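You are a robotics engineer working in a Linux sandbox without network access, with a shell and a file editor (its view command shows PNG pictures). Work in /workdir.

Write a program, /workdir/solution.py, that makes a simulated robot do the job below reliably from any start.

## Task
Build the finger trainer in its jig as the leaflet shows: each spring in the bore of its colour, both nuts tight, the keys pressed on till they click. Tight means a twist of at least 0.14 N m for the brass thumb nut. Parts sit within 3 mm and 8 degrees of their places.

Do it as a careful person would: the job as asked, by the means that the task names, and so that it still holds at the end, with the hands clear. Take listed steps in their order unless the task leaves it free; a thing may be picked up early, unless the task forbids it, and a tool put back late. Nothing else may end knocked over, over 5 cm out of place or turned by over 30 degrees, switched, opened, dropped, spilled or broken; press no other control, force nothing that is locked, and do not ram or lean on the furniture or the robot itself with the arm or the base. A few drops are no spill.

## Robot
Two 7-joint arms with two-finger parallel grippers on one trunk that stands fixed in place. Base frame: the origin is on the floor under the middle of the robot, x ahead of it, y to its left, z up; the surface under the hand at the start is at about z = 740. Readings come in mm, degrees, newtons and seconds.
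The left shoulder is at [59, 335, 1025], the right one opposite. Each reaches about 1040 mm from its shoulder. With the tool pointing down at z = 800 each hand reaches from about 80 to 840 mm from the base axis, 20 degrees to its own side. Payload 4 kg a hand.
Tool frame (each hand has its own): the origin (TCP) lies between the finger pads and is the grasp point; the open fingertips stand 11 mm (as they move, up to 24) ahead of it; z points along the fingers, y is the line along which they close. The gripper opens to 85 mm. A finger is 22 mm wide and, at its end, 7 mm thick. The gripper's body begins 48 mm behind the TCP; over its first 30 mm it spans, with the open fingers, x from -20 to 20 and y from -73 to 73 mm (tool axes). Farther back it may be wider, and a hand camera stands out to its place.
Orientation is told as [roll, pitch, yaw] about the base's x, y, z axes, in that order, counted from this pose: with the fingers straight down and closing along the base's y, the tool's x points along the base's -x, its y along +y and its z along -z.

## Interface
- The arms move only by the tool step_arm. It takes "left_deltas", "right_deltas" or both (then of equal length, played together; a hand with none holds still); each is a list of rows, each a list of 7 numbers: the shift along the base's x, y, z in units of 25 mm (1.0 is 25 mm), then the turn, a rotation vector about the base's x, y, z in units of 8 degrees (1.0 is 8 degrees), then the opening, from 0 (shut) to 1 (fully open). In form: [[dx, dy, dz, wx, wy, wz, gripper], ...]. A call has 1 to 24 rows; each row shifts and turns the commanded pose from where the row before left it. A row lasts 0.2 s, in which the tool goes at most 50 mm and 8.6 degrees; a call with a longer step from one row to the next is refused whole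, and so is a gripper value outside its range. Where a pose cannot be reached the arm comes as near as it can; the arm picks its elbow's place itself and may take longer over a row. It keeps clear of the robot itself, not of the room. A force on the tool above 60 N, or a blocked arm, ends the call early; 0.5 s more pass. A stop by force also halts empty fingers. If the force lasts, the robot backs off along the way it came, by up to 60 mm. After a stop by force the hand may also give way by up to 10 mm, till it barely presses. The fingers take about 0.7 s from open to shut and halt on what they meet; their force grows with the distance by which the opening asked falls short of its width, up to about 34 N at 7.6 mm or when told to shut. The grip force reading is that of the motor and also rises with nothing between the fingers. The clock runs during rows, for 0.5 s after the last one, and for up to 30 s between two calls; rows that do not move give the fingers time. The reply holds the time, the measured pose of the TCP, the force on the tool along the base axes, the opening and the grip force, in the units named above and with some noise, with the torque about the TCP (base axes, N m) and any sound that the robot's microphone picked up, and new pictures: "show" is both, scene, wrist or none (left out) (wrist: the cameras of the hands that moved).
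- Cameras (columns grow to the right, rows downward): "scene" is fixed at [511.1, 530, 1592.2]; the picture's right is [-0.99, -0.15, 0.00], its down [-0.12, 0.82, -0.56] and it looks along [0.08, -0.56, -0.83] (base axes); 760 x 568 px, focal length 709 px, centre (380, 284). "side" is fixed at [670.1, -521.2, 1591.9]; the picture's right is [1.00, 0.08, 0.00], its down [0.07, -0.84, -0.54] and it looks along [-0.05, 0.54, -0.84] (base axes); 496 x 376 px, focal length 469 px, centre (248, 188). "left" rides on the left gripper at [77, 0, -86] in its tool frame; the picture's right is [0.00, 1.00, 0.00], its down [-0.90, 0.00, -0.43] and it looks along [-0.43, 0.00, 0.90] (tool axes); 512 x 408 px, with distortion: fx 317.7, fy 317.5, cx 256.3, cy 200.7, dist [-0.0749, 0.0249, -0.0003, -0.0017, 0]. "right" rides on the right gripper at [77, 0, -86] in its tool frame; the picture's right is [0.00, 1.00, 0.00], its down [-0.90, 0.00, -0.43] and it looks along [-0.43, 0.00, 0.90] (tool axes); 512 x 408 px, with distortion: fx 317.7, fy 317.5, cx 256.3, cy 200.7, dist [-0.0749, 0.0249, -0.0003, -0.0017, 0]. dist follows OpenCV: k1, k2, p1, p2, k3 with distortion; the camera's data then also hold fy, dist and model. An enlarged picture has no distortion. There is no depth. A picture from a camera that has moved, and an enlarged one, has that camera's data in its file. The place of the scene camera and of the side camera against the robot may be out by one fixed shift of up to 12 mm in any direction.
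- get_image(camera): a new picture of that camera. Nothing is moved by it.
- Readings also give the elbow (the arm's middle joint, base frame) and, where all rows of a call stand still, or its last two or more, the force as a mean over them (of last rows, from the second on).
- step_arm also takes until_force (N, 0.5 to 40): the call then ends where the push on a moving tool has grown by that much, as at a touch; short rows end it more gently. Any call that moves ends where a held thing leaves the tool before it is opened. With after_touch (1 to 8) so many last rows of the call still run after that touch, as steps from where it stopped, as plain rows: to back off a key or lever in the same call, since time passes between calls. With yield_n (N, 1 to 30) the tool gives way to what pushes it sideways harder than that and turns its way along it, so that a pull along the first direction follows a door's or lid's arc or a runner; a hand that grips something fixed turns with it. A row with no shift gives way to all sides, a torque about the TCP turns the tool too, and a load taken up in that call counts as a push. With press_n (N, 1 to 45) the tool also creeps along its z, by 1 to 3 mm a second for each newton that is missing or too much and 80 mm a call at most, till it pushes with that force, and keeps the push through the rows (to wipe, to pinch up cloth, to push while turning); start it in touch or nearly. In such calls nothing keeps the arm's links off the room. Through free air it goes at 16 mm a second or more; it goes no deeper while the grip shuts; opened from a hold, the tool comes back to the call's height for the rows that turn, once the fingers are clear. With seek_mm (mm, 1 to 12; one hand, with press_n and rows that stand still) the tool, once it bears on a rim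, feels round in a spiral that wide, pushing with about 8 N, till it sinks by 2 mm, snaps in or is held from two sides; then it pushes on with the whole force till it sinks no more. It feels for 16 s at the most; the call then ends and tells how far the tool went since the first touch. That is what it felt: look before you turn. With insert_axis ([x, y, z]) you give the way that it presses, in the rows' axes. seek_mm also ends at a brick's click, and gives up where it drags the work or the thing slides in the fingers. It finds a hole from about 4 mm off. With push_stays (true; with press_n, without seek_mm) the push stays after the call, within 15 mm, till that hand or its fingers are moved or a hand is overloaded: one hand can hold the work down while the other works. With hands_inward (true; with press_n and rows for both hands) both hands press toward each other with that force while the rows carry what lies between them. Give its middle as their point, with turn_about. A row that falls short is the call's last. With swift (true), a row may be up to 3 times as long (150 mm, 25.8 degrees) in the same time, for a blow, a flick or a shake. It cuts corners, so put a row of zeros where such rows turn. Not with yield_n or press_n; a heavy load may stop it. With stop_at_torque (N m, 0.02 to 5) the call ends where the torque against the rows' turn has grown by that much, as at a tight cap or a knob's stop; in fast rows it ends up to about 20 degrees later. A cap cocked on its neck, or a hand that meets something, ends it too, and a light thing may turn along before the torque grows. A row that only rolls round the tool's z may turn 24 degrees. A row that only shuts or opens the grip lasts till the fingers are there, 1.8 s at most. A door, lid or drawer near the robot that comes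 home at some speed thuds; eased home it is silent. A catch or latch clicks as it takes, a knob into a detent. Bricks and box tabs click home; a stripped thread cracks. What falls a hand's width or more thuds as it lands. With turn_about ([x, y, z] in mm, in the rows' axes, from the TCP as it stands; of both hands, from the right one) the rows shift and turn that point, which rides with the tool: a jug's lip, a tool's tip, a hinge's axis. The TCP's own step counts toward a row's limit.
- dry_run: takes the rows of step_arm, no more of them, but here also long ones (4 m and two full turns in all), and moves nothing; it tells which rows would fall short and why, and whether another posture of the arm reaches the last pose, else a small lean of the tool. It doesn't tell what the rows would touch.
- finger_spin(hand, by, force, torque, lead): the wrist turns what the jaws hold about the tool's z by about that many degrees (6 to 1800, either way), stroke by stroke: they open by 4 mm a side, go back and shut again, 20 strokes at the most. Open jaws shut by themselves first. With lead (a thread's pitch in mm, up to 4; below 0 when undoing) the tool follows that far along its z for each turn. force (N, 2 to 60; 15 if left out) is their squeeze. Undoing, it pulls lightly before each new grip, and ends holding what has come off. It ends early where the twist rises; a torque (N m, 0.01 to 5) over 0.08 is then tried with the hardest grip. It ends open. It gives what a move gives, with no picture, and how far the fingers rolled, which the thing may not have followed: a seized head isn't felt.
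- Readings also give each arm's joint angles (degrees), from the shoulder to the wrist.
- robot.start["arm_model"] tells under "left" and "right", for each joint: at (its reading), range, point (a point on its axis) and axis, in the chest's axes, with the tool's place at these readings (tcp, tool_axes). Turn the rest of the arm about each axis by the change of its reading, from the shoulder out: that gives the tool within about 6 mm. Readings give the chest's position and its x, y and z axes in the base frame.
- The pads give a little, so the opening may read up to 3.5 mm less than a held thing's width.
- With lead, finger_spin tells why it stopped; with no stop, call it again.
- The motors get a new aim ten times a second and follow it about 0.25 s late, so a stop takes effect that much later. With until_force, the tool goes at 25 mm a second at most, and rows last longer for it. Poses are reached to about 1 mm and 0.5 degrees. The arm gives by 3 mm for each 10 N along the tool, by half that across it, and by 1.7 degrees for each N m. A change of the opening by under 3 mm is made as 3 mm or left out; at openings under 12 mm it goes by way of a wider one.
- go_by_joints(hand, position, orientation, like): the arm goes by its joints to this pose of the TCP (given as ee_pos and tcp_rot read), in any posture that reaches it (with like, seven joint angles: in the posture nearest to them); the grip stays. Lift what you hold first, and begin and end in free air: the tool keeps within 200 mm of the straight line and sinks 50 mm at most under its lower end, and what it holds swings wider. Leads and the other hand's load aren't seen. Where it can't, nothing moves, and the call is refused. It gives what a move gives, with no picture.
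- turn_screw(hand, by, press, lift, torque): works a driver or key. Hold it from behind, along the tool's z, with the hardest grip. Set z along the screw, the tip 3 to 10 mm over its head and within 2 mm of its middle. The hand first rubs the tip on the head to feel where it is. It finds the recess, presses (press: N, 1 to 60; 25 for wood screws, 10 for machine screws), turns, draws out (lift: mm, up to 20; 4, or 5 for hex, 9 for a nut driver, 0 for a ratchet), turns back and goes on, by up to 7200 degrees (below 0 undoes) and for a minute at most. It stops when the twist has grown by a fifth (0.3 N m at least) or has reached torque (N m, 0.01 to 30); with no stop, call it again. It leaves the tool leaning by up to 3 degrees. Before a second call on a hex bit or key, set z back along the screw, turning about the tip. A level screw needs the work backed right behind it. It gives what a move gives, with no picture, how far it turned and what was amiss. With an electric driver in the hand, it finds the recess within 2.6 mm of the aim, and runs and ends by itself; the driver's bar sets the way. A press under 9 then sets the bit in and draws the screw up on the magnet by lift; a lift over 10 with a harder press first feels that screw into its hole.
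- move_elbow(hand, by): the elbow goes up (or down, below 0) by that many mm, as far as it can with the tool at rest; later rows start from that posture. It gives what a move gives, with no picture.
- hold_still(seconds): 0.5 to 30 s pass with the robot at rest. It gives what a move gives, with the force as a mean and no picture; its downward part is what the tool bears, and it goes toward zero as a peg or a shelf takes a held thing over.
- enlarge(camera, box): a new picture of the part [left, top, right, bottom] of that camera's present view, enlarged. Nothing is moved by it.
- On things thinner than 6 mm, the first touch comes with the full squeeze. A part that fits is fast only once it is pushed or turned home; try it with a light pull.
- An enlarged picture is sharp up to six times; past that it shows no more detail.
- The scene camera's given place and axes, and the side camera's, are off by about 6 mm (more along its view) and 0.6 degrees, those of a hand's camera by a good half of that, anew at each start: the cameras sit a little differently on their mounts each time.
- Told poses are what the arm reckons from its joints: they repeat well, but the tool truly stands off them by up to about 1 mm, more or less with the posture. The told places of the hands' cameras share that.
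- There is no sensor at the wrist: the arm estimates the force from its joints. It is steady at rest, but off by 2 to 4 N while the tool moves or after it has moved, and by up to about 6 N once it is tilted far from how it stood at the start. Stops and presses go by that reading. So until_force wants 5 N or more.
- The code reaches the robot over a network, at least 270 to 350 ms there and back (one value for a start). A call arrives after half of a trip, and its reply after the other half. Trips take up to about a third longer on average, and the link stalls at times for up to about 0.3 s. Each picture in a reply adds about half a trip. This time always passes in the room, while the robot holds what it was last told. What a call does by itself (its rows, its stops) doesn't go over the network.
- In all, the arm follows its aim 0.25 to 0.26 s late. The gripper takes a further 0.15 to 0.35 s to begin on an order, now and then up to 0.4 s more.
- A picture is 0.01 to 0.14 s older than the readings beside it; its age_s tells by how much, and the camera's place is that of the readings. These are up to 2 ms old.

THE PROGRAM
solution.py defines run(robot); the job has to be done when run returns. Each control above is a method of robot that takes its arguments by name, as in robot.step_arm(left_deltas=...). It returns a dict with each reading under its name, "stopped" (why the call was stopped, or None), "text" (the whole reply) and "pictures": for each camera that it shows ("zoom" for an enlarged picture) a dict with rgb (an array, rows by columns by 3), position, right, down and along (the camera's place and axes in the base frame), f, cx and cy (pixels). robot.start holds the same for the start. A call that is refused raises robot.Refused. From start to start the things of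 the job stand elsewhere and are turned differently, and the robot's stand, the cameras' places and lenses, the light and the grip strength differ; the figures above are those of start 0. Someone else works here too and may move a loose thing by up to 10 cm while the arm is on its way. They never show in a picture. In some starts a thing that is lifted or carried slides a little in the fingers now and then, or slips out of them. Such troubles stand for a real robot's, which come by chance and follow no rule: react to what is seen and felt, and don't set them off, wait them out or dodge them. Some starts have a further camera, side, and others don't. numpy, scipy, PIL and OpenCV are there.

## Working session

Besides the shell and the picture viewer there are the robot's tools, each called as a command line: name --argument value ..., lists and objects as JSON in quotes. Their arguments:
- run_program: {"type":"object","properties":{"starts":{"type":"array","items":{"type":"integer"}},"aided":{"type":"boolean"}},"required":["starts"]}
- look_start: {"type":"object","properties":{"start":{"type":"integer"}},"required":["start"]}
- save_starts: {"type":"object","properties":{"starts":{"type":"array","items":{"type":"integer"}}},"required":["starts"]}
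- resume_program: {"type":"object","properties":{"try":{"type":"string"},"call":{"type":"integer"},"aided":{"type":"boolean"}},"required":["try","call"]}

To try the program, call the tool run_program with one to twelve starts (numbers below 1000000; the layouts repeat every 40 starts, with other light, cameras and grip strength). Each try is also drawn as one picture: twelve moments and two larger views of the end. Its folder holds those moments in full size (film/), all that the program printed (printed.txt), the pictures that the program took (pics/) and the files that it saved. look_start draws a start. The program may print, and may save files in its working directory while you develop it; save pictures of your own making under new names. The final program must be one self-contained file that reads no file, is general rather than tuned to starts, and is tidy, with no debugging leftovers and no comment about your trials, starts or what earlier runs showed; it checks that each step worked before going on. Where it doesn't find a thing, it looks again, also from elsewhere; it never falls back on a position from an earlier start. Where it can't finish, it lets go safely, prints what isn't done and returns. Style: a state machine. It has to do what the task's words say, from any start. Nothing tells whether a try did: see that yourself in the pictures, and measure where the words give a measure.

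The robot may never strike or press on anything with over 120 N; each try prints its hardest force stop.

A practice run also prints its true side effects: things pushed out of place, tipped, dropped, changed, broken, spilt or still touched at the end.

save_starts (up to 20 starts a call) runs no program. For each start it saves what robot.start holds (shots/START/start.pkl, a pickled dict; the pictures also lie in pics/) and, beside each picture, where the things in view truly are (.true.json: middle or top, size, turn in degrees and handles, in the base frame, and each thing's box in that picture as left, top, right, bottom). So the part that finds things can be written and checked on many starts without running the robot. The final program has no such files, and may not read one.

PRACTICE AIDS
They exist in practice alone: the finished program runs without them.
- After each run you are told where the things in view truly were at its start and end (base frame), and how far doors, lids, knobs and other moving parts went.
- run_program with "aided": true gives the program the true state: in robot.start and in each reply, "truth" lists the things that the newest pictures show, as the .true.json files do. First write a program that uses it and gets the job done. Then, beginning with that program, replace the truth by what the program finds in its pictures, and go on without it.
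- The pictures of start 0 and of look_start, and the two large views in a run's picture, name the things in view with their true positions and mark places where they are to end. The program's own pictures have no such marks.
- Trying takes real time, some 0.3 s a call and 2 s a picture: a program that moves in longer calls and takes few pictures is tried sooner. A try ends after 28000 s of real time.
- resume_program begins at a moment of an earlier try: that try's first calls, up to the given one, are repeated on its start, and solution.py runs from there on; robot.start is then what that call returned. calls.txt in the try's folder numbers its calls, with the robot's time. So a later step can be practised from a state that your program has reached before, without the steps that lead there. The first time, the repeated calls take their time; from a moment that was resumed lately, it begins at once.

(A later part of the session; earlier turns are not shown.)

```bash
cd /workdir; sed -n 58,253p src/e_parts.py; sed -n 373,490p src/e_parts.py
```

```text
@dataclass(frozen=True, eq=False)
class Grip:
    """How a part is held."""
    waist: float        # the height that comes between the pads
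    lowest: float       # the height of the pads' lowest corner
    width: float        # as the jaws read it
    squeeze: float      # the opening asked for
    opening: float      # on the way to it and from it; wider than what it goes on, which must not be caught
    alike: tuple        # turns about its upright that leave it the same
    pinches: tuple
    clasps: tuple
    play: tuple = (1, 0.5, 1, 0.5, 3, 0)    # how far it may shift and turn in the fingers, in its own axes


@dataclass(frozen=True, eq=False)
class Seat:
    """Where a part goes; heights are those of its foot over the frame's foot."""
    entry: float            # where it first meets what it goes on
    height: float           # where it comes to rest when it is put on
    base: Callable          # the outline of what it goes on
    base_height: float      # of that outline's origin
    base_size: tuple
    standoffs: tuple        # from where both may show: away from the camera, toward the robot
    fitted: Callable        # its own outline once it is on


@dataclass(frozen=True, eq=False)
class Step:
    text: str
    kind: Kind
    grip: Grip
    seat: Seat
    x: float = 0.0
    tighten: bool = False


JIG = Kind("jig", "orange", JIG_BLOCK, (2000, 8000), jig_outline,
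           {"orange": np.r_[spots((-84, 84), (0,), JIG_DEPTH), spots((75.5, 77), (-11, 11), JIG_DEPTH)]}, JIG_FLOOR)
FRAME = Kind("frame", "red", (78, 12, STUD_TOP), (15, 800), frame_outline,
             {colour: spots((x - 4, x, x + 4), (-10.3, 10.3), FRAME_HEIGHT) for colour, x in BORES.items()},
             0.0, FRAME_BODY)
SPRINGS = {colour: Kind(f"{colour} spring", colour, (6.5, 6.5, 40), (25, 800), spring_outline,
                        {colour: ring(5.6, 39.5)}, TRAY_HEIGHT, SPRING_BODIES[colour])
           for colour in BORES}
PLUNGER = Kind("plunger", "white", (7.5, 7.5, 42), (25, 600), plunger_outline,
               {"white": np.r_[ring(1.5, 42), ring(6, 16)]}, TRAY_HEIGHT - 12, PLUNGER_BODY)
PLATE = Kind("plate", "white", (78, 12, PLATE_THICKNESS), (1200, 5000), plate_outline,
             {"white": spots((-48, -22, 0, 22, 48), (-8, 8), PLATE_THICKNESS)}, 12.0, PLATE_BODY)
NUT = Kind("nut", "brass", (9, 9, 24), (100, 750), nut_outline, {"brass": ring(6, 24)}, 0.0, NUT_BODY)
KEY = Kind("key", "teal", (9.5, 9.5, 14), (150, 700), key_outline, {"teal": ring(5, 14)}, 0.0, KEY_BODY)

ROUND = tuple(range(0, 360, 15))
LEANING = tuple(Pinch((0, pitch, 0), 0, abs(pitch - WORK_PITCH) / 4) for pitch in (-18, -24, -12, -30, -6, 0, -38))
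BY_POST = tuple(Pinch((side + yaw, pitch, 0), -STUD_X, abs(yaw) / 5 - pitch / 4)
                for yaw, pitch, side in product((0, 15, -15), (-22, -30, -38), (90, -90)))
ROLL_COSTS = {0: 0, 5: 2.5, 9: 4.5, 12: 6, 15: 7.5, 18: 12, 21: 28}     # rolled far, the upper pad barely bears
BY_EDGES = tuple(Pinch((0, pitch, side * roll), x, ROLL_COSTS[roll] - pitch / 5 + abs(x) / 6)
                 for roll, pitch, side, x in product(ROLL_COSTS, (-18, -28), (1, -1), (0, 25, -25)))
STRETCH = np.linspace(-5.5, 5.5, 12)
FRAME_CLASPS = (*(Clasp(X, 16.0, spots((x,), (0,), 46 + STRETCH), 0, 36.5) for x in (STUD_X, -STUD_X)),
                Clasp(Z, FRAME_HEIGHT, ring(7, FRAME_HEIGHT / 2)))
SPRING_CLASPS = (*(Clasp(Y, 12.7, spots((0,), (0,), z + STRETCH)) for z in (28, 12)), Clasp(Z, 39.7, ring(5.5, 20), 6))
PLUNGER_CLASPS = (Clasp(Y, 7.6, spots((0,), (0,), 32 + STRETCH), 0, 18.5),
                  Clasp(Y, 14.7, ring(2.5, 0) @ turn(X, 90) + 14 * Z, 5), Clasp(Z, 41.7, ring(2.5, 21), 6))
PLATE_CLASPS = tuple(Clasp(turn(X, roll) @ Y, 24.5, spots(x + STRETCH, (0,), 4 - abs(roll) / 5),
                           abs(x) / 8 + abs(roll) / 2)
                     for x, roll in product((0, 25, -25, 45, -45, 62, -62), (0, 6, -6, 11, -11)))
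NUT_CLASPS = (Clasp(Y, 18.2, spots((0,), (0,), 18 + STRETCH)), Clasp(Z, 24.2, ring(5, 12), 3))
KEY_CLASPS = (Clasp(Y, 18.8, spots((0,), (0,), 7 + STRETCH)), Clasp(Z, 14.0, ring(6, 7), 3))
FRAME_GRIP = Grip(46, 35.6, 16.0, 0, 30, (0,), BY_POST, FRAME_CLASPS, (0.5, 1, 1, 3, 3, 3))
SPRING_GRIP = Grip(33, 26.8, 12.7, 9, 30, ROUND, LEANING, SPRING_CLASPS)
PLUNGER_GRIP = Grip(34, 25.5, 7.6, 0, 24, ROUND, LEANING, PLUNGER_CLASPS)
PLATE_GRIP = Grip(3, -4.0, 24.5, 0, 37, (0, 180), BY_EDGES, PLATE_CLASPS, (1, 0.5, 1, 0, 3, 1.5))
NUT_GRIP = Grip(17, 8.5, 18.2, 0, 32, ROUND, LEANING, NUT_CLASPS)
KEY_GRIP = Grip(7, 1.6, 18.8, 0, 32, ROUND, LEANING, KEY_CLASPS)

SPRING_HEIGHT, PLUNGER_HEIGHT, NUT_HEIGHT, KEY_HEIGHT = 8.0, 36.0, POST_TOP + PLATE_THICKNESS, 70.5
CLOSE_BY = ((8, 0), (18, 0), (12, 12), (12, -12))
FRAME_SEAT = Seat(JIG_DEPTH, 0, jig_outline, 0, JIG_BLOCK, ((40, 0), (60, 0), (50, 15)), frame_top_outline)
SPRING_SEAT = Seat(FRAME_HEIGHT, SPRING_HEIGHT, bore_outline, 0, (9, 12, FRAME_HEIGHT), CLOSE_BY, spring_top_outline)
PLUNGER_SEAT = Seat(48, PLUNGER_HEIGHT, spring_top_outline, SPRING_HEIGHT, (7, 7, 40), CLOSE_BY, plunger_outline)
PLATE_SEAT = Seat(78, POST_TOP, filled_frame_outline, 0, (78, 12, STUD_TOP),
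                  ((50, 50), (50, -25), (50, -40), (50, 75), (50, -60)), plate_edge_outline)
NUT_SEAT = Seat(STUD_TOP, 64.3, stud_outline, 0, (6, 6, STUD_TOP), CLOSE_BY, nut_top_outline)
KEY_SEAT = Seat(78, 75.5, plunger_top_outline, PLUNGER_HEIGHT, (6, 6, 42), CLOSE_BY, key_outline)

STEPS = (
    Step("put the frame in the jig", FRAME, FRAME_GRIP, FRAME_SEAT),
    *(Step(f"put in the {colour} spring", SPRINGS[colour], SPRING_GRIP, SPRING_SEAT, BORES[colour])
      for colour in reversed(BORES)),
    *(Step(f"put a plunger on the {colour} spring", PLUNGER, PLUNGER_GRIP, PLUNGER_SEAT, BORES[colour])
      for colour in reversed(BORES)),
    Step("put on the guide plate", PLATE, PLATE_GRIP, PLATE_SEAT),
    Step("put on the nut at the square end", NUT, NUT_GRIP, NUT_SEAT, -STUD_X),
    Step("put on the nut at the round end", NUT, NUT_GRIP, NUT_SEAT, STUD_X),
    Step("tighten the nut at the square end", NUT, NUT_GRIP, NUT_SEAT, -STUD_X, tighten=True),
    Step("tighten the nut at the round end", NUT, NUT_GRIP, NUT_SEAT, STUD_X, tighten=True),
    *(Step(f"press on the key over the {colour} spring", KEY, KEY_GRIP, KEY_SEAT, x) for colour, x in BORES.items()),
)


# ----------------------------------------------------------------------------
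# Finding things
# ----------------------------------------------------------------------------

TOLD_TABLE_HEIGHT = 740.0
WITHIN_REACH = (330.0, -560.0), (1000.0, 560.0)


@dataclass(eq=False)
class Lead:
    """A patch of colour that may be a part."""
    kind: Kind
    where: np.ndarray
    likely: bool


def grown(mask, pixels):
    kernel = cv2.getStructuringElement(cv2.MORPH_ELLIPSE, (2 * pixels + 1,) * 2)
    return cv2.dilate(mask.astype(np.uint8), kernel) > 0


def patches(mask, thinnest):
    """The mask's patches, with small gaps closed and thin lines left out."""
    solid = grown(~grown(~grown(mask, 2), 2 + thinnest), thinnest)
    count, labels, stats, _ = cv2.connectedComponentsWithStats(solid.astype(np.uint8))
    return [labels == label for label in range(1, count) if 15 < stats[label, cv2.CC_STAT_AREA] < 30000]


def broad(mask, pixels):
    """The parts of a mask into which a disc of that radius fits, with a little margin."""
    cores = cv2.distanceTransform(mask.astype(np.uint8), cv2.DIST_L2, 5) > pixels
    return cv2.distanceTransform((~cores).astype(np.uint8), cv2.DIST_L2, 5) < pixels + 3


def frame_by_labels(view, red_label):
    """The pose at which the frame's row of labels fits round a red patch, or None."""
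    around = pose_grid(red_label @ pose(-BORES["red"] * X), red_label, (0, 14, 2), (1, 14, 2), (5, 180, 5))
    shown = []
    for colour, points in FRAME.marks.items():
        tint = cv2.GaussianBlur(grown(view.mask(colour), 1).astype(np.float32), (0, 0), 1.5, borderType=0)
        shown.append(view.sample(tint, view.project(apply_each(around, points))).mean(1))
    merit = np.sort(shown, 0)[:-1].mean(0)
    return around[merit.argmax()] if merit.max() > 0.2 else None


def marks_shown(view, kind, where):
    return float(np.mean([view.share(colour, apply(where, points)) for colour, points in kind.marks.items()]))


def locate(view, outline, guess, reach, turn_reach=0.0, rise=0.3):
    """Finds an upright thing within reach of a guess; gives its pose and how well it fits."""
    step = max(0.4, reach / 12)
    ranges = [(0, reach, step), (1, reach, step)] + [(5, turn_reach, 0.75 * step)] * (turn_reach > 0)
    found = best_match(view, outline, guess, pose_grid(guess, guess, *ranges), 0.85 * step)
    return fit_outline([(view, outline)], found, [2, 2, rise, 0, 0, min(turn_reach, 2)])


def identify(view, kind, guesses, reach):
    """The pose of the part near one of the guesses; None if its shape or its colours aren't there."""
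    best, best_merit = None, 0.0
    for guess in guesses:
        where, quality = locate(view, kind.outline, guess, reach, kind.long * reach / 2, 3.0 if kind is JIG else 0.3)
        if kind.long:
            slid = best_match(view, kind.outline, where, pose_grid(where, where, (0, 30, 0.5)), 0.5)
            where, quality = fit_outline([(view, kind.outline)], slid, [2, 2, 3.0 if kind is JIG else 0.3, 0, 0, 2])
        shown = marks_shown(view, kind, where)
        if quality > 0.6 and shown > 0.3 and quality + shown > best_merit:
            best, best_merit = where, quality + shown
    return best


def colour_miss(views, body):
    """A measure, for many poses at once, of about how many mm a body's skin lies off its colours."""
    distances = {}
    for view, colour in product(views, body.skin):
        gap = max(1, int(view.focal[0] / 300))
        distances[view, colour] = cv2.distanceTransform(
            grown(~grown(view.mask(colour), gap), gap).astype(np.uint8), cv2.DIST_L2, 3)

    def miss(poses, fill=0.2 * body.coiled):
        total, count, spread = 30.0, 1.0, 0.0
        for (view, colour), distance in distances.items():
            points = apply_each(poses, body.skin[colour][:, 0])
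            ways = np.einsum("cij,nj->cni", poses[:, :3, :3], body.skin[colour][:, 1])
            shown = (ways * unit(view.eye - points)).sum(-1) >= 0.2 * (ways * ways).sum(-1)
            pixels, scale = view.project(points), view.scale_at(points.mean((0, 1)))
            off = view.sample(distance, pixels) / scale
            total, count = total + (shown * 8 * np.log1p(off / 8)).sum(1), count + shown.sum(1)
            spread += np.sqrt(pixels.var(1).sum(1)) * np.linalg.norm(points.mean(1) - view.eye, axis=1) / view.focal[0]
        return total / count - fill * (spread / len(distances) - 15)

    return miss


class Table:
    """What has been seen on the table."""

    def __init__(self):
        self.height = TOLD_TABLE_HEIGHT
        self.jig = self.work = None
        self.leads, self.false_leads = [], []
        self.built = []         # the parts that are on, each as its kind and its pose
        self.upset = set()      # the kinds of which a part may have fallen

    def set_jig(self, where):
        self.jig = self.work = where
        self.height = where[2, 3] - JIG_FLOOR
        self.leads = []

    def solids(self):
        """Boxes round the jig and what has been built in it."""
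        boxes = [(self.jig, *JIG_BASE), (self.jig, *JIG_BLOCK)]
        for kind, where in self.built:
            if kind is FRAME:
                boxes += [(where, *kind.size[:2], FRAME_HEIGHT),
                          *((where @ pose(x * X), 8, 8, STUD_TOP) for x in (STUD_X, -STUD_X))]
            else:
                boxes.append((where, *kind.size))
        return boxes

    def is_built(self, kind, where):
        return any(part is kind and norm(apply(where, kind.middle) - apply(other, kind.middle)) < 8
                   for part, other in self.built)

    def ground(self, view, kind):
        """Two masks: where a loose part of this kind is not looked for, and on what it is likely to be."""
        ground = view.mask("wood") | view.mask("mat")
        if self.jig is None:
            return np.zeros_like(ground), ground
        trainer = view.covered_by(corners(self.jig, *TRAINER), 1.5)
        jig = view.covered_by(corners(self.jig, *JIG_BASE, -JIG_FLOOR), 3)
        if kind not in self.upset:
            return trainer, ground & ~jig
        ground |= jig | trainer
        alike = broad(~ground, 24 * view.focal[0] / (view.eye[2] - self.height)) & (kind.colour == "white")
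        for part, where in self.built:
            if part is kind or (kind is NUT and part.colour == "white"):
                alike |= view.covered_by(part.box(where), 1.5)
        return alike, ground

    def note(self, view, wanted):
        """Replaces the leads in a whole picture by those that it shows now."""
        clear = np.zeros(view.rgb.shape[:2], bool)
        clear[:view.free_rows] = True
        inner = (~grown(~np.pad(clear, 1), 12))[1:-1, 1:-1].astype(np.float32)
        self.leads = [lead for lead in self.leads
                      if view.sample(inner, view.project(place_of(lead.where)[None]))[0] < 0.5]
        wood = view.mask("wood")
        for kind in wanted:
            left_out, ground = self.ground(view, kind)
            for patch in patches(view.mask(kind.colour) & clear & ~left_out, 1 + (kind.colour == "white")):
                around = grown(patch, 9) & ~grown(patch, 4) & clear & ~left_out
                where = self.guess_pose(view, kind, patch, wood[around].sum() > 0.4 * around.sum())
                if where is not None and not any(near(lead, kind, where, 12) for lead in self.false_leads):
                    likely = kind in (JIG, FRAME) or ground[around].sum() > 0.6 * around.sum()
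                    self.leads = [lead for lead in self.leads if not near(lead, kind, where, 12 + kind.size[0] / 2)]
                    self.leads.append(Lead(kind, where, likely))

    def guess_pose(self, view, kind, patch, in_tray):
        """Where a part stands that shows as this patch; None if its size is not the part's."""
        foot = self.height + kind.raised * (kind.long or in_tray)
        points = view.point_at(np.argwhere(patch)[:, ::-1], foot + kind.size[2] / 2)
        area = len(points) / view.scale_at(points.mean(0)) ** 2
        spreads, directions = np.linalg.eigh(np.cov(points[:, :2].T))
        width, length = np.sqrt(12 * np.abs(spreads))
        where = pose([*points.mean(0)[:2], foot], turn(Z, heading(directions[:, 1]) * kind.long))
        most = 1.8 if kind in self.upset else 1.0       # a fallen part may touch one of its colour
        if (where[:2, 3] < WITHIN_REACH[0]).any() or (where[:2, 3] > WITHIN_REACH[1]).any():
            return None
        if not kind.areas[0] < area < most * kind.areas[1] or length > most * (2.6 * kind.size[0] + kind.size[2]):
            return None
        if kind is FRAME:
            return frame_by_labels(view, where)
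        return None if kind.long and not 1.2 / most < width / kind.size[1] < 3.4 * most else where

    def guesses(self, view, lead):
        """The poses that a lead leaves open."""
        if lead.kind is JIG:
            return [lead.where, lead.where @ pose(axes=turn(Z, 180))]
        if lead.kind is PLATE:
            off_its_rest = view.point_at(view.project(place_of(lead.where)), self.height)
            return [lead.where, pose(off_its_rest, lead.where[:3, :3])]
        return [lead.where]

    def nearest_lead(self, kind, place, unlikely_too):
        leads = [lead for lead in self.leads if lead.kind is kind and (lead.likely or unlikely_too)]
        return min(leads, key=lambda lead: norm(place_of(lead.where) - place), default=None)

    def doubt(self, kind):
        """From now on a part of this kind may lie anyhow, also where none was found before."""
        self.false_leads.clear()
        if kind is not JIG:
            self.upset.add(kind)

    def rule_out(self, lead):
        self.false_leads.append(lead)
        self.leads = [other for other in self.leads if not near(other, lead.kind, lead.where, 1)]

    def clear(self, kind, where):
        """Forgets the leads at the place from which a part has been taken."""
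        self.leads = [lead for lead in self.leads if not near(lead, kind, where @ pose(kind.middle), 10 + kind.size[0])]


def near(lead, kind, where, distance):
    return lead.kind is kind and norm((place_of(lead.where) - place_of(where))[:2]) < distance
```

run_program --starts '[5003,5046,5087,5130,5172,5215,5257,5298,5340,5383,5425,5468]' --aided false

```text
start 5003: the program ran to its end; ended at 1026 s after 445 calls; force stops 0; side effects: none; picture: runs/062_start5003/film.png
truly, at the start (base frame, mm): black trainer frame middle [857.0, 64.0, 775.0], turned -96.0 degrees; silver guide plate middle [773.0, -55.0, 755.0], turned -99.0 degrees; yellow spring middle [671.0, 288.0, 776.0], turned -60.0 degrees; white plunger middle [574.0, 348.0, 765.0], turned -60.0 degrees; red spring middle [621.0, 375.0, 776.0], turned -60.0 degrees; white plunger middle [599.0, 305.0, 765.0], turned -60.0 degrees; green spring middle [696.0, 245.0, 776.0], turned -60.0 degrees; white plunger middle [624.0, 262.0, 765.0], turned -60.0 degrees; blue spring middle [646.0, 332.0, 776.0], turned -60.0 degrees; white plunger middle [649.0, 218.0, 765.0], turned -60.0 degrees; teal finger key middle [601.0, -145.0, 747.0], turned -103.0 degrees; teal finger key middle [595.0, -274.0, 747.0], turned -120.0 degrees; teal finger key middle [646.0, -173.0, 747.0], turned -80.0 degrees; teal finger key middle [696.0, -182.0, 747.0], turned -63.0 degrees; brass thumb nut middle [767.0, -227.0, 752.0], turned -53.0 degrees; brass thumb nut middle [591.0, -317.0, 752.0], turned -100.0 degrees
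truly, at the end (base frame, mm): black trainer frame middle [700.0, -1.0, 785.0], turned -90.0 degrees; silver guide plate middle [701.0, 0.0, 806.0], turned -90.0 degrees; yellow spring middle [700.0, 33.0, 778.0], turned -60.0 degrees; white plunger middle [700.0, 33.0, 807.0], turned -60.0 degrees; red spring middle [700.0, 11.0, 778.0], turned -59.0 degrees; white plunger middle [700.0, 11.0, 807.0], turned -59.0 degrees; green spring middle [700.0, -11.0, 778.0], turned -60.0 degrees; white plunger middle [700.0, -11.0, 807.0], turned -59.0 degrees; blue spring middle [700.0, -33.0, 778.0], turned -59.0 degrees; white plunger middle [701.0, -33.0, 807.0], turned -57.0 degrees; teal finger key middle [700.0, 33.0, 827.0], turned -133.0 degrees; teal finger key middle [701.0, -33.0, 827.0], turned -121.0 degrees; teal finger key middle [700.0, 11.0, 827.0], turned -51.0 degrees; teal finger key middle [700.0, -11.0, 827.0], turned -63.0 degrees; brass thumb nut middle [700.0, 65.0, 821.0], turned -43.0 degrees; brass thumb nut middle [701.0, -66.0, 821.0], turned -120.0 degrees
The finger trainer is built.

start 5046: the program ran to its end; ended at 960 s after 402 calls; force stops 0; side effects: none; picture: runs/062_start5046/film.png
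truly, at the start (base frame, mm): black trainer frame middle [824.0, 70.0, 775.0], turned -102.0 degrees; silver guide plate middle [797.0, -126.0, 755.0], turned -107.0 degrees; yellow spring middle [678.0, 210.0, 776.0], turned -124.0 degrees; white plunger middle [688.0, 323.0, 765.0], turned -124.0 degrees; red spring middle [733.0, 294.0, 776.0], turned -124.0 degrees; white plunger middle [660.0, 282.0, 765.0], turned -124.0 degrees; green spring middle [650.0, 169.0, 776.0], turned -124.0 degrees; white plunger middle [633.0, 240.0, 765.0], turned -124.0 degrees; blue spring middle [705.0, 252.0, 776.0], turned -124.0 degrees; white plunger middle [605.0, 199.0, 765.0], turned -124.0 degrees; teal finger key middle [687.0, -158.0, 747.0], turned -106.0 degrees; teal finger key middle [547.0, -192.0, 747.0], turned -62.0 degrees; teal finger key middle [610.0, -75.0, 747.0], turned -51.0 degrees; teal finger key middle [694.0, -283.0, 747.0], turned -60.0 degrees; brass thumb nut middle [770.0, -286.0, 752.0], turned -130.0 degrees; brass thumb nut middle [615.0, -243.0, 752.0], turned -103.0 degrees
truly, at the end (base frame, mm): black trainer frame middle [700.0, -1.0, 785.0], turned -90.0 degrees; silver guide plate middle [700.0, 0.0, 806.0], turned -90.0 degrees; yellow spring middle [699.0, 33.0, 778.0], turned -126.0 degrees; white plunger middle [700.0, 33.0, 807.0], turned -127.0 degrees; red spring middle [700.0, 11.0, 778.0], turned -125.0 degrees; white plunger middle [700.0, 11.0, 807.0], turned -125.0 degrees; green spring middle [700.0, -11.0, 778.0], turned -126.0 degrees; white plunger middle [700.0, -11.0, 807.0], turned -125.0 degrees; blue spring middle [700.0, -33.0, 778.0], turned -125.0 degrees; white plunger middle [700.0, -33.0, 807.0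], turned -125.0 degrees; teal finger key middle [700.0, 11.0, 827.0], turned -106.0 degrees; teal finger key middle [700.0, -11.0, 827.0], turned -62.0 degrees; teal finger key middle [700.0, 33.0, 827.0], turned -52.0 degrees; teal finger key middle [700.0, -33.0, 827.0], turned -61.0 degrees; brass thumb nut middle [700.0, -67.0, 821.0], turned -130.0 degrees; brass thumb nut middle [699.0, 65.0, 821.0], turned -139.0 degrees
The finger trainer is built.

start 5087: the program ran to its end; ended at 986 s after 417 calls; force stops 0; side effects: none; picture: runs/062_start5087/film.png
truly, at the start (base frame, mm): black trainer frame middle [847.0, 68.0, 775.0], turned -77.0 degrees; silver guide plate middle [792.0, -164.0, 755.0], turned -106.0 degrees; yellow spring middle [661.0, 226.0, 776.0], turned -103.0 degrees; white plunger middle [630.0, 336.0, 765.0], turned -103.0 degrees; red spring middle [682.0, 324.0, 776.0], turned -103.0 degrees; white plunger middle [619.0, 287.0, 765.0], turned -103.0 degrees; green spring middle [650.0, 177.0, 776.0], turned -103.0 degrees; white plunger middle [608.0, 238.0, 765.0], turned -103.0 degrees; blue spring middle [671.0, 275.0, 776.0], turned -103.0 degrees; white plunger middle [597.0, 189.0, 765.0], turned -103.0 degrees; teal finger key middle [666.0, -175.0, 747.0], turned -85.0 degrees; teal finger key middle [619.0, -251.0, 747.0], turned -116.0 degrees; teal finger key middle [620.0, -168.0, 747.0], turned -96.0 degrees; teal finger key middle [635.0, -130.0, 747.0], turned -74.0 degrees; brass thumb nut middle [551.0, -236.0, 752.0], turned -61.0 degrees; brass thumb nut middle [767.0, -329.0, 752.0], turned -89.0 degrees
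truly, at the end (base frame, mm): black trainer frame middle [700.0, -1.0, 785.0], turned -90.0 degrees; silver guide plate middle [701.0, 0.0, 806.0], turned -90.0 degrees; yellow spring middle [701.0, 33.0, 778.0], turned -104.0 degrees; white plunger middle [701.0, 33.0, 807.0], turned -104.0 degrees; red spring middle [701.0, 10.0, 778.0], turned -104.0 degrees; white plunger middle [701.0, 11.0, 807.0], turned -103.0 degrees; green spring middle [701.0, -12.0, 778.0], turned -103.0 degrees; white plunger middle [701.0, -11.0, 807.0], turned -103.0 degrees; blue spring middle [701.0, -34.0, 778.0], turned -102.0 degrees; white plunger middle [701.0, -33.0, 807.0], turned -102.0 degrees; teal finger key middle [701.0, 11.0, 827.0], turned -115.0 degrees; teal finger key middle [701.0, -33.0, 827.0], turned -116.0 degrees; teal finger key middle [701.0, -11.0, 827.0], turned -96.0 degrees; teal finger key middle [701.0, 33.0, 827.0], turned -73.0 degrees; brass thumb nut middle [701.0, 65.0, 821.0], turned -85.0 degrees; brass thumb nut middle [700.0, -67.0, 821.0], turned -81.0 degrees
The finger trainer is built.

start 5130: the program ran to its end; ended at 1112 s after 462 calls; force stops 0; side effects: none; picture: runs/062_start5130/film.png
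truly, at the start (base frame, mm): black trainer frame middle [848.0, 148.0, 775.0], turned -89.0 degrees; silver guide plate middle [835.0, -63.0, 755.0], turned -100.0 degrees; yellow spring middle [593.0, 241.0, 776.0], turned -91.0 degrees; white plunger middle [542.0, 343.0, 765.0], turned -91.0 degrees; red spring middle [596.0, 341.0, 776.0], turned -91.0 degrees; white plunger middle [541.0, 293.0, 765.0], turned -91.0 degrees; green spring middle [592.0, 192.0, 776.0], turned -91.0 degrees; white plunger middle [539.0, 243.0, 765.0], turned -91.0 degrees; blue spring middle [595.0, 291.0, 776.0], turned -91.0 degrees; white plunger middle [538.0, 193.0, 765.0], turned -91.0 degrees; teal finger key middle [559.0, -130.0, 747.0], turned -129.0 degrees; teal finger key middle [671.0, -224.0, 747.0], turned -104.0 degrees; teal finger key middle [731.0, -136.0, 747.0], turned -119.0 degrees; teal finger key middle [770.0, -199.0, 747.0], turned -96.0 degrees; brass thumb nut middle [594.0, -267.0, 752.0], turned -76.0 degrees; brass thumb nut middle [613.0, -311.0, 752.0], turned -62.0 degrees
truly, at the end (base frame, mm): black trainer frame middle [700.0, -1.0, 785.0], turned -90.0 degrees; silver guide plate middle [700.0, 0.0, 806.0], turned -89.0 degrees; yellow spring middle [699.0, 33.0, 778.0], turned -91.0 degrees; white plunger middle [699.0, 33.0, 807.0], turned -91.0 degrees; red spring middle [699.0, 11.0, 778.0], turned -91.0 degrees; white plunger middle [699.0, 11.0, 807.0], turned -91.0 degrees; green spring middle [700.0, -11.0, 778.0], turned 56.0 degrees; white plunger middle [700.0, -11.0, 807.0], turned -91.0 degrees; blue spring middle [700.0, -33.0, 778.0], turned -91.0 degrees; white plunger middle [701.0, -33.0, 807.0], turned -90.0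 degrees; teal finger key middle [699.0, 11.0, 827.0], turned -129.0 degrees; teal finger key middle [701.0, -33.0, 827.0], turned -103.0 degrees; teal finger key middle [699.0, 33.0, 827.0], turned -119.0 degrees; teal finger key middle [700.0, -11.0, 827.0], turned -80.0 degrees; brass thumb nut middle [699.0, 65.0, 821.0], turned -114.0 degrees; brass thumb nut middle [700.0, -67.0, 821.0], turned -88.0 degrees
The finger trainer is built.

start 5172: the program ran to its end; ended at 988 s after 408 calls; force stops 0; side effects: none; picture: runs/062_start5172/film.png
truly, at the start (base frame, mm): black trainer frame middle [837.0, 154.0, 775.0], turned -90.0 degrees; silver guide plate middle [832.0, -149.0, 755.0], turned -71.0 degrees; yellow spring middle [615.0, 167.0, 776.0], turned -90.0 degrees; white plunger middle [561.0, 267.0, 765.0], turned -90.0 degrees; red spring middle [615.0, 267.0, 776.0], turned -90.0 degrees; white plunger middle [561.0, 217.0, 765.0], turned -90.0 degrees; green spring middle [615.0, 117.0, 776.0], turned -90.0 degrees; white plunger middle [561.0, 167.0, 765.0], turned -90.0 degrees; blue spring middle [615.0, 217.0, 776.0], turned -90.0 degrees; white plunger middle [561.0, 117.0, 765.0], turned -90.0 degrees; teal finger key middle [579.0, -86.0, 747.0], turned -122.0 degrees; teal finger key middle [695.0, -146.0, 747.0], turned -104.0 degrees; teal finger key middle [610.0, -140.0, 747.0], turned -58.0 degrees; teal finger key middle [763.0, -234.0, 747.0], turned -95.0 degrees; brass thumb nut middle [605.0, -285.0, 752.0], turned -86.0 degrees; brass thumb nut middle [686.0, -305.0, 752.0], turned -105.0 degrees
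truly, at the end (base frame, mm): black trainer frame middle [700.0, -1.0, 785.0], turned -90.0 degrees; silver guide plate middle [701.0, -1.0, 806.0], turned -90.0 degrees; yellow spring middle [700.0, 32.0, 778.0], turned -90.0 degrees; white plunger middle [700.0, 32.0, 807.0], turned -91.0 degrees; red spring middle [700.0, 11.0, 778.0], turned -91.0 degrees; white plunger middle [701.0, 11.0, 807.0], turned -90.0 degrees; green spring middle [700.0, -12.0, 778.0], turned -90.0 degrees; white plunger middle [701.0, -12.0, 807.0], turned -90.0 degrees; blue spring middle [700.0, -34.0, 778.0], turned -90.0 degrees; white plunger middle [701.0, -34.0, 807.0], turned -90.0 degrees; teal finger key middle [700.0, 11.0, 827.0], turned -122.0 degrees; teal finger key middle [700.0, 32.0, 827.0], turned -104.0 degrees; teal finger key middle [701.0, -12.0, 827.0], turned -57.0 degrees; teal finger key middle [701.0, -34.0, 827.0], turned -96.0 degrees; brass thumb nut middle [700.0, 65.0, 821.0], turned -104.0 degrees; brass thumb nut middle [700.0, -67.0, 821.0], turned -130.0 degrees
The finger trainer is built.

start 5215: the program ran to its end; ended at 998 s after 414 calls; force stops 0; side effects: none; picture: runs/062_start5215/film.png
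truly, at the start (base frame, mm): black trainer frame middle [803.0, 112.0, 775.0], turned -86.0 degrees; silver guide plate middle [800.0, -84.0, 755.0], turned -88.0 degrees; yellow spring middle [687.0, 242.0, 776.0], turned -59.0 degrees; white plunger middle [589.0, 301.0, 765.0], turned -59.0 degrees; red spring middle [636.0, 328.0, 776.0], turned -59.0 degrees; white plunger middle [615.0, 258.0, 765.0], turned -59.0 degrees; green spring middle [712.0, 199.0, 776.0], turned -59.0 degrees; white plunger middle [640.0, 215.0, 765.0], turned -59.0 degrees; blue spring middle [661.0, 285.0, 776.0], turned -59.0 degrees; white plunger middle [666.0, 172.0, 765.0], turned -59.0 degrees; teal finger key middle [540.0, -111.0, 747.0], turned -92.0 degrees; teal finger key middle [756.0, -291.0, 747.0], turned -65.0 degrees; teal finger key middle [718.0, -181.0, 747.0], turned -109.0 degrees; teal finger key middle [733.0, -242.0, 747.0], turned -121.0 degrees; brass thumb nut middle [549.0, -215.0, 752.0], turned -71.0 degrees; brass thumb nut middle [603.0, -187.0, 752.0], turned -105.0 degrees
truly, at the end (base frame, mm): black trainer frame middle [700.0, 0.0, 785.0], turned -90.0 degrees; silver guide plate middle [699.0, 0.0, 806.0], turned -90.0 degrees; yellow spring middle [700.0, 33.0, 778.0], turned -60.0 degrees; white plunger middle [699.0, 33.0, 807.0], turned -60.0 degrees; red spring middle [699.0, 11.0, 778.0], turned -60.0 degrees; white plunger middle [699.0, 11.0, 807.0], turned -61.0 degrees; green spring middle [699.0, -11.0, 778.0], turned -59.0 degrees; white plunger middle [699.0, -11.0, 807.0], turned -59.0 degrees; blue spring middle [700.0, -33.0, 778.0], turned -61.0 degrees; white plunger middle [700.0, -33.0, 807.0], turned -59.0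 degrees; teal finger key middle [699.0, 11.0, 827.0], turned -93.0 degrees; teal finger key middle [700.0, -33.0, 827.0], turned -65.0 degrees; teal finger key middle [699.0, 33.0, 827.0], turned -109.0 degrees; teal finger key middle [699.0, -11.0, 827.0], turned -121.0 degrees; brass thumb nut middle [700.0, -66.0, 821.0], turned -84.0 degrees; brass thumb nut middle [699.0, 66.0, 821.0], turned -136.0 degrees
The finger trainer is built.

start 5257: the program ran to its end; ended at 1005 s after 424 calls; force stops 0; side effects: none; picture: runs/062_start5257/film.png
truly, at the start (base frame, mm): black trainer frame middle [790.0, 65.0, 775.0], turned -78.0 degrees; silver guide plate middle [791.0, -120.0, 755.0], turned -94.0 degrees; yellow spring middle [632.0, 217.0, 776.0], turned -98.0 degrees; white plunger middle [593.0, 324.0, 765.0], turned -98.0 degrees; red spring middle [646.0, 316.0, 776.0], turned -98.0 degrees; white plunger middle [586.0, 274.0, 765.0], turned -98.0 degrees; green spring middle [625.0, 168.0, 776.0], turned -98.0 degrees; white plunger middle [579.0, 225.0, 765.0], turned -98.0 degrees; blue spring middle [639.0, 267.0, 776.0], turned -98.0 degrees; white plunger middle [572.0, 175.0, 765.0], turned -98.0 degrees; teal finger key middle [684.0, -159.0, 747.0], turned -96.0 degrees; teal finger key middle [581.0, -224.0, 747.0], turned -103.0 degrees; teal finger key middle [622.0, -124.0, 747.0], turned -102.0 degrees; teal finger key middle [688.0, -216.0, 747.0], turned -112.0 degrees; brass thumb nut middle [540.0, -287.0, 752.0], turned -60.0 degrees; brass thumb nut middle [699.0, -349.0, 752.0], turned -125.0 degrees
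truly, at the end (base frame, mm): black trainer frame middle [700.0, -1.0, 785.0], turned -90.0 degrees; silver guide plate middle [700.0, -1.0, 806.0], turned -90.0 degrees; yellow spring middle [700.0, 32.0, 778.0], turned -97.0 degrees; white plunger middle [700.0, 32.0, 807.0], turned -98.0 degrees; red spring middle [700.0, 10.0, 778.0], turned -98.0 degrees; white plunger middle [700.0, 9.0, 807.0], turned -99.0 degrees; green spring middle [700.0, -12.0, 778.0], turned -98.0 degrees; white plunger middle [700.0, -12.0, 807.0], turned -99.0 degrees; blue spring middle [700.0, -34.0, 778.0], turned -98.0 degrees; white plunger middle [700.0, -34.0, 807.0], turned -99.0 degrees; teal finger key middle [700.0, 9.0, 827.0], turned -96.0 degrees; teal finger key middle [700.0, -34.0, 827.0], turned -103.0 degrees; teal finger key middle [700.0, 32.0, 827.0], turned -102.0 degrees; teal finger key middle [700.0, -12.0, 827.0], turned -112.0 degrees; brass thumb nut middle [700.0, 65.0, 821.0], turned -86.0 degrees; brass thumb nut middle [700.0, -67.0, 821.0], turned -142.0 degrees
The finger trainer is built.

start 5298: the program ran to its end; ended at 977 s after 402 calls; force stops 0; side effects: none; picture: runs/062_start5298/film.png
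truly, at the start (base frame, mm): black trainer frame middle [810.0, 150.0, 775.0], turned -85.0 degrees; silver guide plate middle [793.0, -65.0, 755.0], turned -111.0 degrees; yellow spring middle [632.0, 194.0, 776.0], turned -113.0 degrees; white plunger middle [622.0, 307.0, 765.0], turned -113.0 degrees; red spring middle [671.0, 286.0, 776.0], turned -113.0 degrees; white plunger middle [602.0, 261.0, 765.0], turned -113.0 degrees; green spring middle [612.0, 148.0, 776.0], turned -113.0 degrees; white plunger middle [582.0, 216.0, 765.0], turned -113.0 degrees; blue spring middle [651.0, 240.0, 776.0], turned -113.0 degrees; white plunger middle [562.0, 170.0, 765.0], turned -113.0 degrees; teal finger key middle [702.0, -143.0, 747.0], turned -54.0 degrees; teal finger key middle [542.0, -212.0, 747.0], turned -93.0 degrees; teal finger key middle [636.0, -56.0, 747.0], turned -98.0 degrees; teal finger key middle [728.0, -283.0, 747.0], turned -86.0 degrees; brass thumb nut middle [555.0, -254.0, 752.0], turned -113.0 degrees; brass thumb nut middle [647.0, -336.0, 752.0], turned -64.0 degrees
truly, at the end (base frame, mm): black trainer frame middle [700.0, 0.0, 785.0], turned -90.0 degrees; silver guide plate middle [700.0, 0.0, 806.0], turned -90.0 degrees; yellow spring middle [700.0, 33.0, 778.0], turned -113.0 degrees; white plunger middle [699.0, 33.0, 807.0], turned -116.0 degrees; red spring middle [700.0, 11.0, 778.0], turned -113.0 degrees; white plunger middle [700.0, -10.0, 807.0], turned -113.0 degrees; green spring middle [700.0, -11.0, 778.0], turned -105.0 degrees; white plunger middle [700.0, 12.0, 807.0], turned -113.0 degrees; blue spring middle [701.0, -33.0, 778.0], turned -112.0 degrees; white plunger middle [701.0, -33.0, 807.0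], turned -112.0 degrees; teal finger key middle [700.0, 11.0, 827.0], turned -54.0 degrees; teal finger key middle [700.0, -10.0, 827.0], turned -93.0 degrees; teal finger key middle [699.0, 33.0, 827.0], turned -38.0 degrees; teal finger key middle [701.0, -33.0, 827.0], turned -86.0 degrees; brass thumb nut middle [700.0, 66.0, 821.0], turned -129.0 degrees; brass thumb nut middle [701.0, -66.0, 821.0], turned -84.0 degrees
The finger trainer is built.

start 5340: the program ran to its end; ended at 1001 s after 414 calls; force stops 0; side effects: none; picture: runs/062_start5340/film.png
truly, at the start (base frame, mm): black trainer frame middle [763.0, 144.0, 775.0], turned -98.0 degrees; silver guide plate middle [809.0, -29.0, 755.0], turned -71.0 degrees; yellow spring middle [636.0, 257.0, 776.0], turned -66.0 degrees; white plunger middle [546.0, 326.0, 765.0], turned -66.0 degrees; red spring middle [595.0, 348.0, 776.0], turned -66.0 degrees; white plunger middle [566.0, 281.0, 765.0], turned -66.0 degrees; green spring middle [656.0, 211.0, 776.0], turned -66.0 degrees; white plunger middle [587.0, 235.0, 765.0], turned -66.0 degrees; blue spring middle [616.0, 303.0, 776.0], turned -66.0 degrees; white plunger middle [607.0, 189.0, 765.0], turned -66.0 degrees; teal finger key middle [604.0, -202.0, 747.0], turned -65.0 degrees; teal finger key middle [592.0, -133.0, 747.0], turned -113.0 degrees; teal finger key middle [711.0, -136.0, 747.0], turned -91.0 degrees; teal finger key middle [787.0, -184.0, 747.0], turned -117.0 degrees; brass thumb nut middle [639.0, -287.0, 752.0], turned -106.0 degrees; brass thumb nut middle [599.0, -256.0, 752.0], turned -119.0 degrees
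truly, at the end (base frame, mm): black trainer frame middle [700.0, -1.0, 785.0], turned -90.0 degrees; silver guide plate middle [700.0, 0.0, 806.0], turned -90.0 degrees; yellow spring middle [700.0, 32.0, 778.0], turned -66.0 degrees; white plunger middle [700.0, 33.0, 807.0], turned -66.0 degrees; red spring middle [700.0, 11.0, 778.0], turned -67.0 degrees; white plunger middle [701.0, 11.0, 807.0], turned -68.0 degrees; green spring middle [700.0, -12.0, 778.0], turned -82.0 degrees; white plunger middle [700.0, -11.0, 807.0], turned -66.0 degrees; blue spring middle [700.0, -34.0, 778.0], turned -67.0 degrees; white plunger middle [701.0, -34.0, 807.0], turned -82.0 degrees; teal finger key middle [701.0, -33.0, 827.0], turned -65.0 degrees; teal finger key middle [701.0, 11.0, 827.0], turned -113.0 degrees; teal finger key middle [700.0, 33.0, 827.0], turned -91.0 degrees; teal finger key middle [700.0, -11.0, 827.0], turned -103.0 degrees; brass thumb nut middle [700.0, -67.0, 821.0], turned -123.0 degrees; brass thumb nut middle [700.0, 65.0, 821.0], turned -170.0 degrees
The finger trainer is built.

start 5383: the program ran to its end; ended at 987 s after 408 calls; force stops 0; side effects: none; picture: runs/062_start5383/film.png
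truly, at the start (base frame, mm): black trainer frame middle [804.0, 155.0, 775.0], turned -80.0 degrees; silver guide plate middle [795.0, -116.0, 755.0], turned -87.0 degrees; yellow spring middle [697.0, 256.0, 776.0], turned -55.0 degrees; white plunger middle [595.0, 307.0, 765.0], turned -55.0 degrees; red spring middle [639.0, 338.0, 776.0], turned -55.0 degrees; white plunger middle [624.0, 266.0, 765.0], turned -55.0 degrees; green spring middle [725.0, 215.0, 776.0], turned -55.0 degrees; white plunger middle [652.0, 225.0, 765.0], turned -55.0 degrees; blue spring middle [668.0, 297.0, 776.0], turned -55.0 degrees; white plunger middle [681.0, 184.0, 765.0], turned -55.0 degrees; teal finger key middle [595.0, -143.0, 747.0], turned -111.0 degrees; teal finger key middle [547.0, -133.0, 747.0], turned -58.0 degrees; teal finger key middle [662.0, -203.0, 747.0], turned -57.0 degrees; teal finger key middle [717.0, -193.0, 747.0], turned -63.0 degrees; brass thumb nut middle [596.0, -290.0, 752.0], turned -61.0 degrees; brass thumb nut middle [731.0, -332.0, 752.0], turned -107.0 degrees
truly, at the end (base frame, mm): black trainer frame middle [700.0, 0.0, 785.0], turned -90.0 degrees; silver guide plate middle [701.0, 0.0, 806.0], turned -90.0 degrees; yellow spring middle [701.0, 33.0, 778.0], turned -55.0 degrees; white plunger middle [701.0, 33.0, 807.0], turned -56.0 degrees; red spring middle [700.0, 11.0, 778.0], turned -55.0 degrees; white plunger middle [701.0, 11.0, 807.0], turned -55.0 degrees; green spring middle [701.0, -11.0, 778.0], turned -55.0 degrees; white plunger middle [701.0, -11.0, 807.0], turned -55.0 degrees; blue spring middle [701.0, -33.0, 778.0], turned -55.0 degrees; white plunger middle [701.0, -33.0, 807.0], turned -55.0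 degrees; teal finger key middle [701.0, 33.0, 827.0], turned -126.0 degrees; teal finger key middle [701.0, -11.0, 827.0], turned -58.0 degrees; teal finger key middle [701.0, -33.0, 827.0], turned -57.0 degrees; teal finger key middle [701.0, 11.0, 827.0], turned -63.0 degrees; brass thumb nut middle [701.0, 66.0, 821.0], turned -84.0 degrees; brass thumb nut middle [700.0, -66.0, 821.0], turned -128.0 degrees
The finger trainer is built.

start 5425: the program ran to its end; ended at 1034 s after 437 calls; force stops 0; side effects: none; picture: runs/062_start5425/film.png
truly, at the start (base frame, mm): black trainer frame middle [787.0, 73.0, 775.0], turned -101.0 degrees; silver guide plate middle [803.0, -155.0, 755.0], turned -82.0 degrees; yellow spring middle [625.0, 154.0, 776.0], turned -104.0 degrees; white plunger middle [596.0, 264.0, 765.0], turned -104.0 degrees; red spring middle [649.0, 251.0, 776.0], turned -104.0 degrees; white plunger middle [585.0, 215.0, 765.0], turned -104.0 degrees; green spring middle [614.0, 105.0, 776.0], turned -104.0 degrees; white plunger middle [573.0, 166.0, 765.0], turned -104.0 degrees; blue spring middle [637.0, 202.0, 776.0], turned -104.0 degrees; white plunger middle [561.0, 118.0, 765.0], turned -104.0 degrees; teal finger key middle [594.0, -151.0, 747.0], turned -54.0 degrees; teal finger key middle [756.0, -284.0, 747.0], turned -72.0 degrees; teal finger key middle [734.0, -160.0, 747.0], turned -78.0 degrees; teal finger key middle [615.0, -214.0, 747.0], turned -73.0 degrees; brass thumb nut middle [778.0, -345.0, 752.0], turned -125.0 degrees; brass thumb nut middle [668.0, -324.0, 752.0], turned -66.0 degrees
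truly, at the end (base frame, mm): black trainer frame middle [700.0, 0.0, 785.0], turned -90.0 degrees; silver guide plate middle [700.0, 1.0, 806.0], turned -91.0 degrees; white plunger middle [701.0, 34.0, 807.0], turned -106.0 degrees; white plunger middle [700.0, -32.0, 807.0], turned -104.0 degrees; green spring middle [700.0, -10.0, 778.0], turned -104.0 degrees; white plunger middle [701.0, 12.0, 807.0], turned -106.0 degrees; blue spring middle [700.0, -33.0, 778.0], turned -104.0 degrees; white plunger middle [700.0, -10.0, 807.0], turned -104.0 degrees; teal finger key middle [701.0, 12.0, 827.0], turned -56.0 degrees; teal finger key middle [700.0, -32.0, 827.0], turned -141.0 degrees; teal finger key middle [701.0, 34.0, 827.0], turned -78.0 degrees; teal finger key middle [700.0, -10.0, 827.0], turned -73.0 degrees; brass thumb nut middle [699.0, -66.0, 821.0], turned -126.0 degrees; brass thumb nut middle [701.0, 66.0, 821.0], turned -82.0 degrees; spring rack middle [605.0, 184.0, 754.0], turned -104.0 degrees; plate rest middle [803.0, -155.0, 746.0], turned -82.0 degrees
The finger trainer is built.

start 5468: the program ran to its end; ended at 1108 s after 483 calls; force stops 0; side effects: none; picture: runs/062_start5468/film.png
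truly, at the start (base frame, mm): black trainer frame middle [843.0, 103.0, 775.0], turned -61.0 degrees; silver guide plate middle [837.0, -99.0, 755.0], turned -111.0 degrees; yellow spring middle [648.0, 256.0, 776.0], turned -87.0 degrees; white plunger middle [588.0, 353.0, 765.0], turned -87.0 degrees; red spring middle [642.0, 356.0, 776.0], turned -87.0 degrees; white plunger middle [591.0, 303.0, 765.0], turned -87.0 degrees; green spring middle [651.0, 206.0, 776.0], turned -87.0 degrees; white plunger middle [594.0, 253.0, 765.0], turned -87.0 degrees; blue spring middle [645.0, 306.0, 776.0], turned -87.0 degrees; white plunger middle [597.0, 203.0, 765.0], turned -87.0 degrees; teal finger key middle [765.0, -121.0, 747.0], turned -66.0 degrees; teal finger key middle [671.0, -242.0, 747.0], turned -70.0 degrees; teal finger key middle [765.0, -226.0, 747.0], turned -80.0 degrees; teal finger key middle [678.0, -200.0, 747.0], turned -83.0 degrees; brass thumb nut middle [611.0, -323.0, 752.0], turned -59.0 degrees; brass thumb nut middle [711.0, -354.0, 752.0], turned -80.0 degrees
truly, at the end (base frame, mm): black trainer frame middle [700.0, -1.0, 785.0], turned -90.0 degrees; silver guide plate middle [701.0, -1.0, 806.0], turned -90.0 degrees; yellow spring middle [700.0, 33.0, 778.0], turned -87.0 degrees; white plunger middle [701.0, 33.0, 807.0], turned -88.0 degrees; red spring middle [701.0, 11.0, 778.0], turned -8.0 degrees; white plunger middle [701.0, 10.0, 807.0], turned -81.0 degrees; green spring middle [701.0, -12.0, 778.0], turned -87.0 degrees; white plunger middle [701.0, -11.0, 807.0], turned -87.0 degrees; blue spring middle [701.0, -34.0, 778.0], turned -86.0 degrees; white plunger middle [701.0, -33.0, 807.0], turned -86.0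 degrees; teal finger key middle [701.0, 33.0, 827.0], turned -51.0 degrees; teal finger key middle [701.0, -33.0, 827.0], turned -73.0 degrees; teal finger key middle [701.0, -11.0, 827.0], turned -80.0 degrees; teal finger key middle [701.0, 11.0, 827.0], turned -82.0 degrees; brass thumb nut middle [700.0, 65.0, 821.0], turned -86.0 degrees; brass thumb nut middle [701.0, -67.0, 821.0], turned -97.0 degrees
The finger trainer is built.
```

```bash
cd /workdir; ls runs/062_start5425/pics | head -20; ls runs/062_start5425/pics/*.png | wc -l; cat runs/062_start5425/printed.txt; head -30 runs/062_start5425/calls.txt; ls runs/062_start5425/pics/*.json | sed -n 8p | xargs cat | head -c 700; echo; for d in runs/062*; do echo $d $(grep -c finger_spin $d/calls.txt) $(grep -c go_by_joints $d/calls.txt) $(grep -c get_image $d/calls.txt); done; grep -h "finger_spin" runs/060*/trace.txt | grep -o "torque': [0-9.]*}\|rose to the torque[^|]*\|stopped[^|]*" | sed 's/[0-9]\+ deg/N deg/g' | cut -c1-120 | sort | uniq -c | sort -rn | head
```

```text
000_left.json
000_left.png
000_right.json
000_right.png
000_scene.json
000_scene.png
000_side.json
000_side.png
003_zoom.json
003_zoom.png
005_zoom.json
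005_zoom.png
007_zoom.json
007_zoom.png
011_zoom.json
011_zoom.png
012_zoom.json
012_zoom.png
014_zoom.json
014_zoom.png
172
The finger trainer is built.
1 3.7 s step_arm
2 4.8 s step_arm
3 5.2 s enlarge
4 5.7 s enlarge
5 7.8 s step_arm
6 8.2 s enlarge
7 13.3 s step_arm
8 14.4 s step_arm
9 14.8 s enlarge
10 15.4 s enlarge
11 17.4 s step_arm
12 17.8 s enlarge
13 22.0 s step_arm
14 22.3 s get_image
15 24.1 s step_arm
16 24.4 s get_image
17 25.1 s enlarge
18 28.1 s step_arm
19 28.5 s get_image
20 29.4 s enlarge
21 34.2 s step_arm
22 34.8 s enlarge
23 37.8 s step_arm
24 39.3 s step_arm
25 40.8 s step_arm
26 43.2 s step_arm
27 43.9 s enlarge
28 44.4 s enlarge
29 46.1 s step_arm
30 47.7 s step_arm
{"position": [480.8, 293.9, 1056.7], "right": [-1.0, 0.0005, 0.0021], "down": [0.0008, 0.9919, 0.1271], "along": [-0.0021, 0.1271, -0.9919], "f": 669.0, "cx": -60.6, "cy": -46.2, "age_s": 0.036}
runs/062_start5003 8 0 35
runs/062_start5046 8 0 21
runs/062_start5087 8 0 24
runs/062_start5130 8 0 35
runs/062_start5172 8 0 23
runs/062_start5215 8 1 21
runs/062_start5257 8 0 23
runs/062_start5298 8 0 22
runs/062_start5340 8 0 25
runs/062_start5383 8 0 22
runs/062_start5425 8 0 28
runs/062_start5468 8 0 40
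     72 torque': 0.19}
     24 torque': 0.26}
     22 rose to the torque asked for fingers rolled: 2.0 
      9 rose to the torque asked for fingers rolled: 310.0 
      5 rose to the torque asked for fingers rolled: 439.0 
      4 rose to the torque asked for fingers rolled: 464.0 
      2 rose to the torque asked for fingers rolled: 336.0 
      1 rose to the torque asked for fingers rolled: 7.0 
      1 rose to the torque asked for fingers rolled: 457.0 
      1 rose to the torque asked for fingers rolled: 454.0 
```

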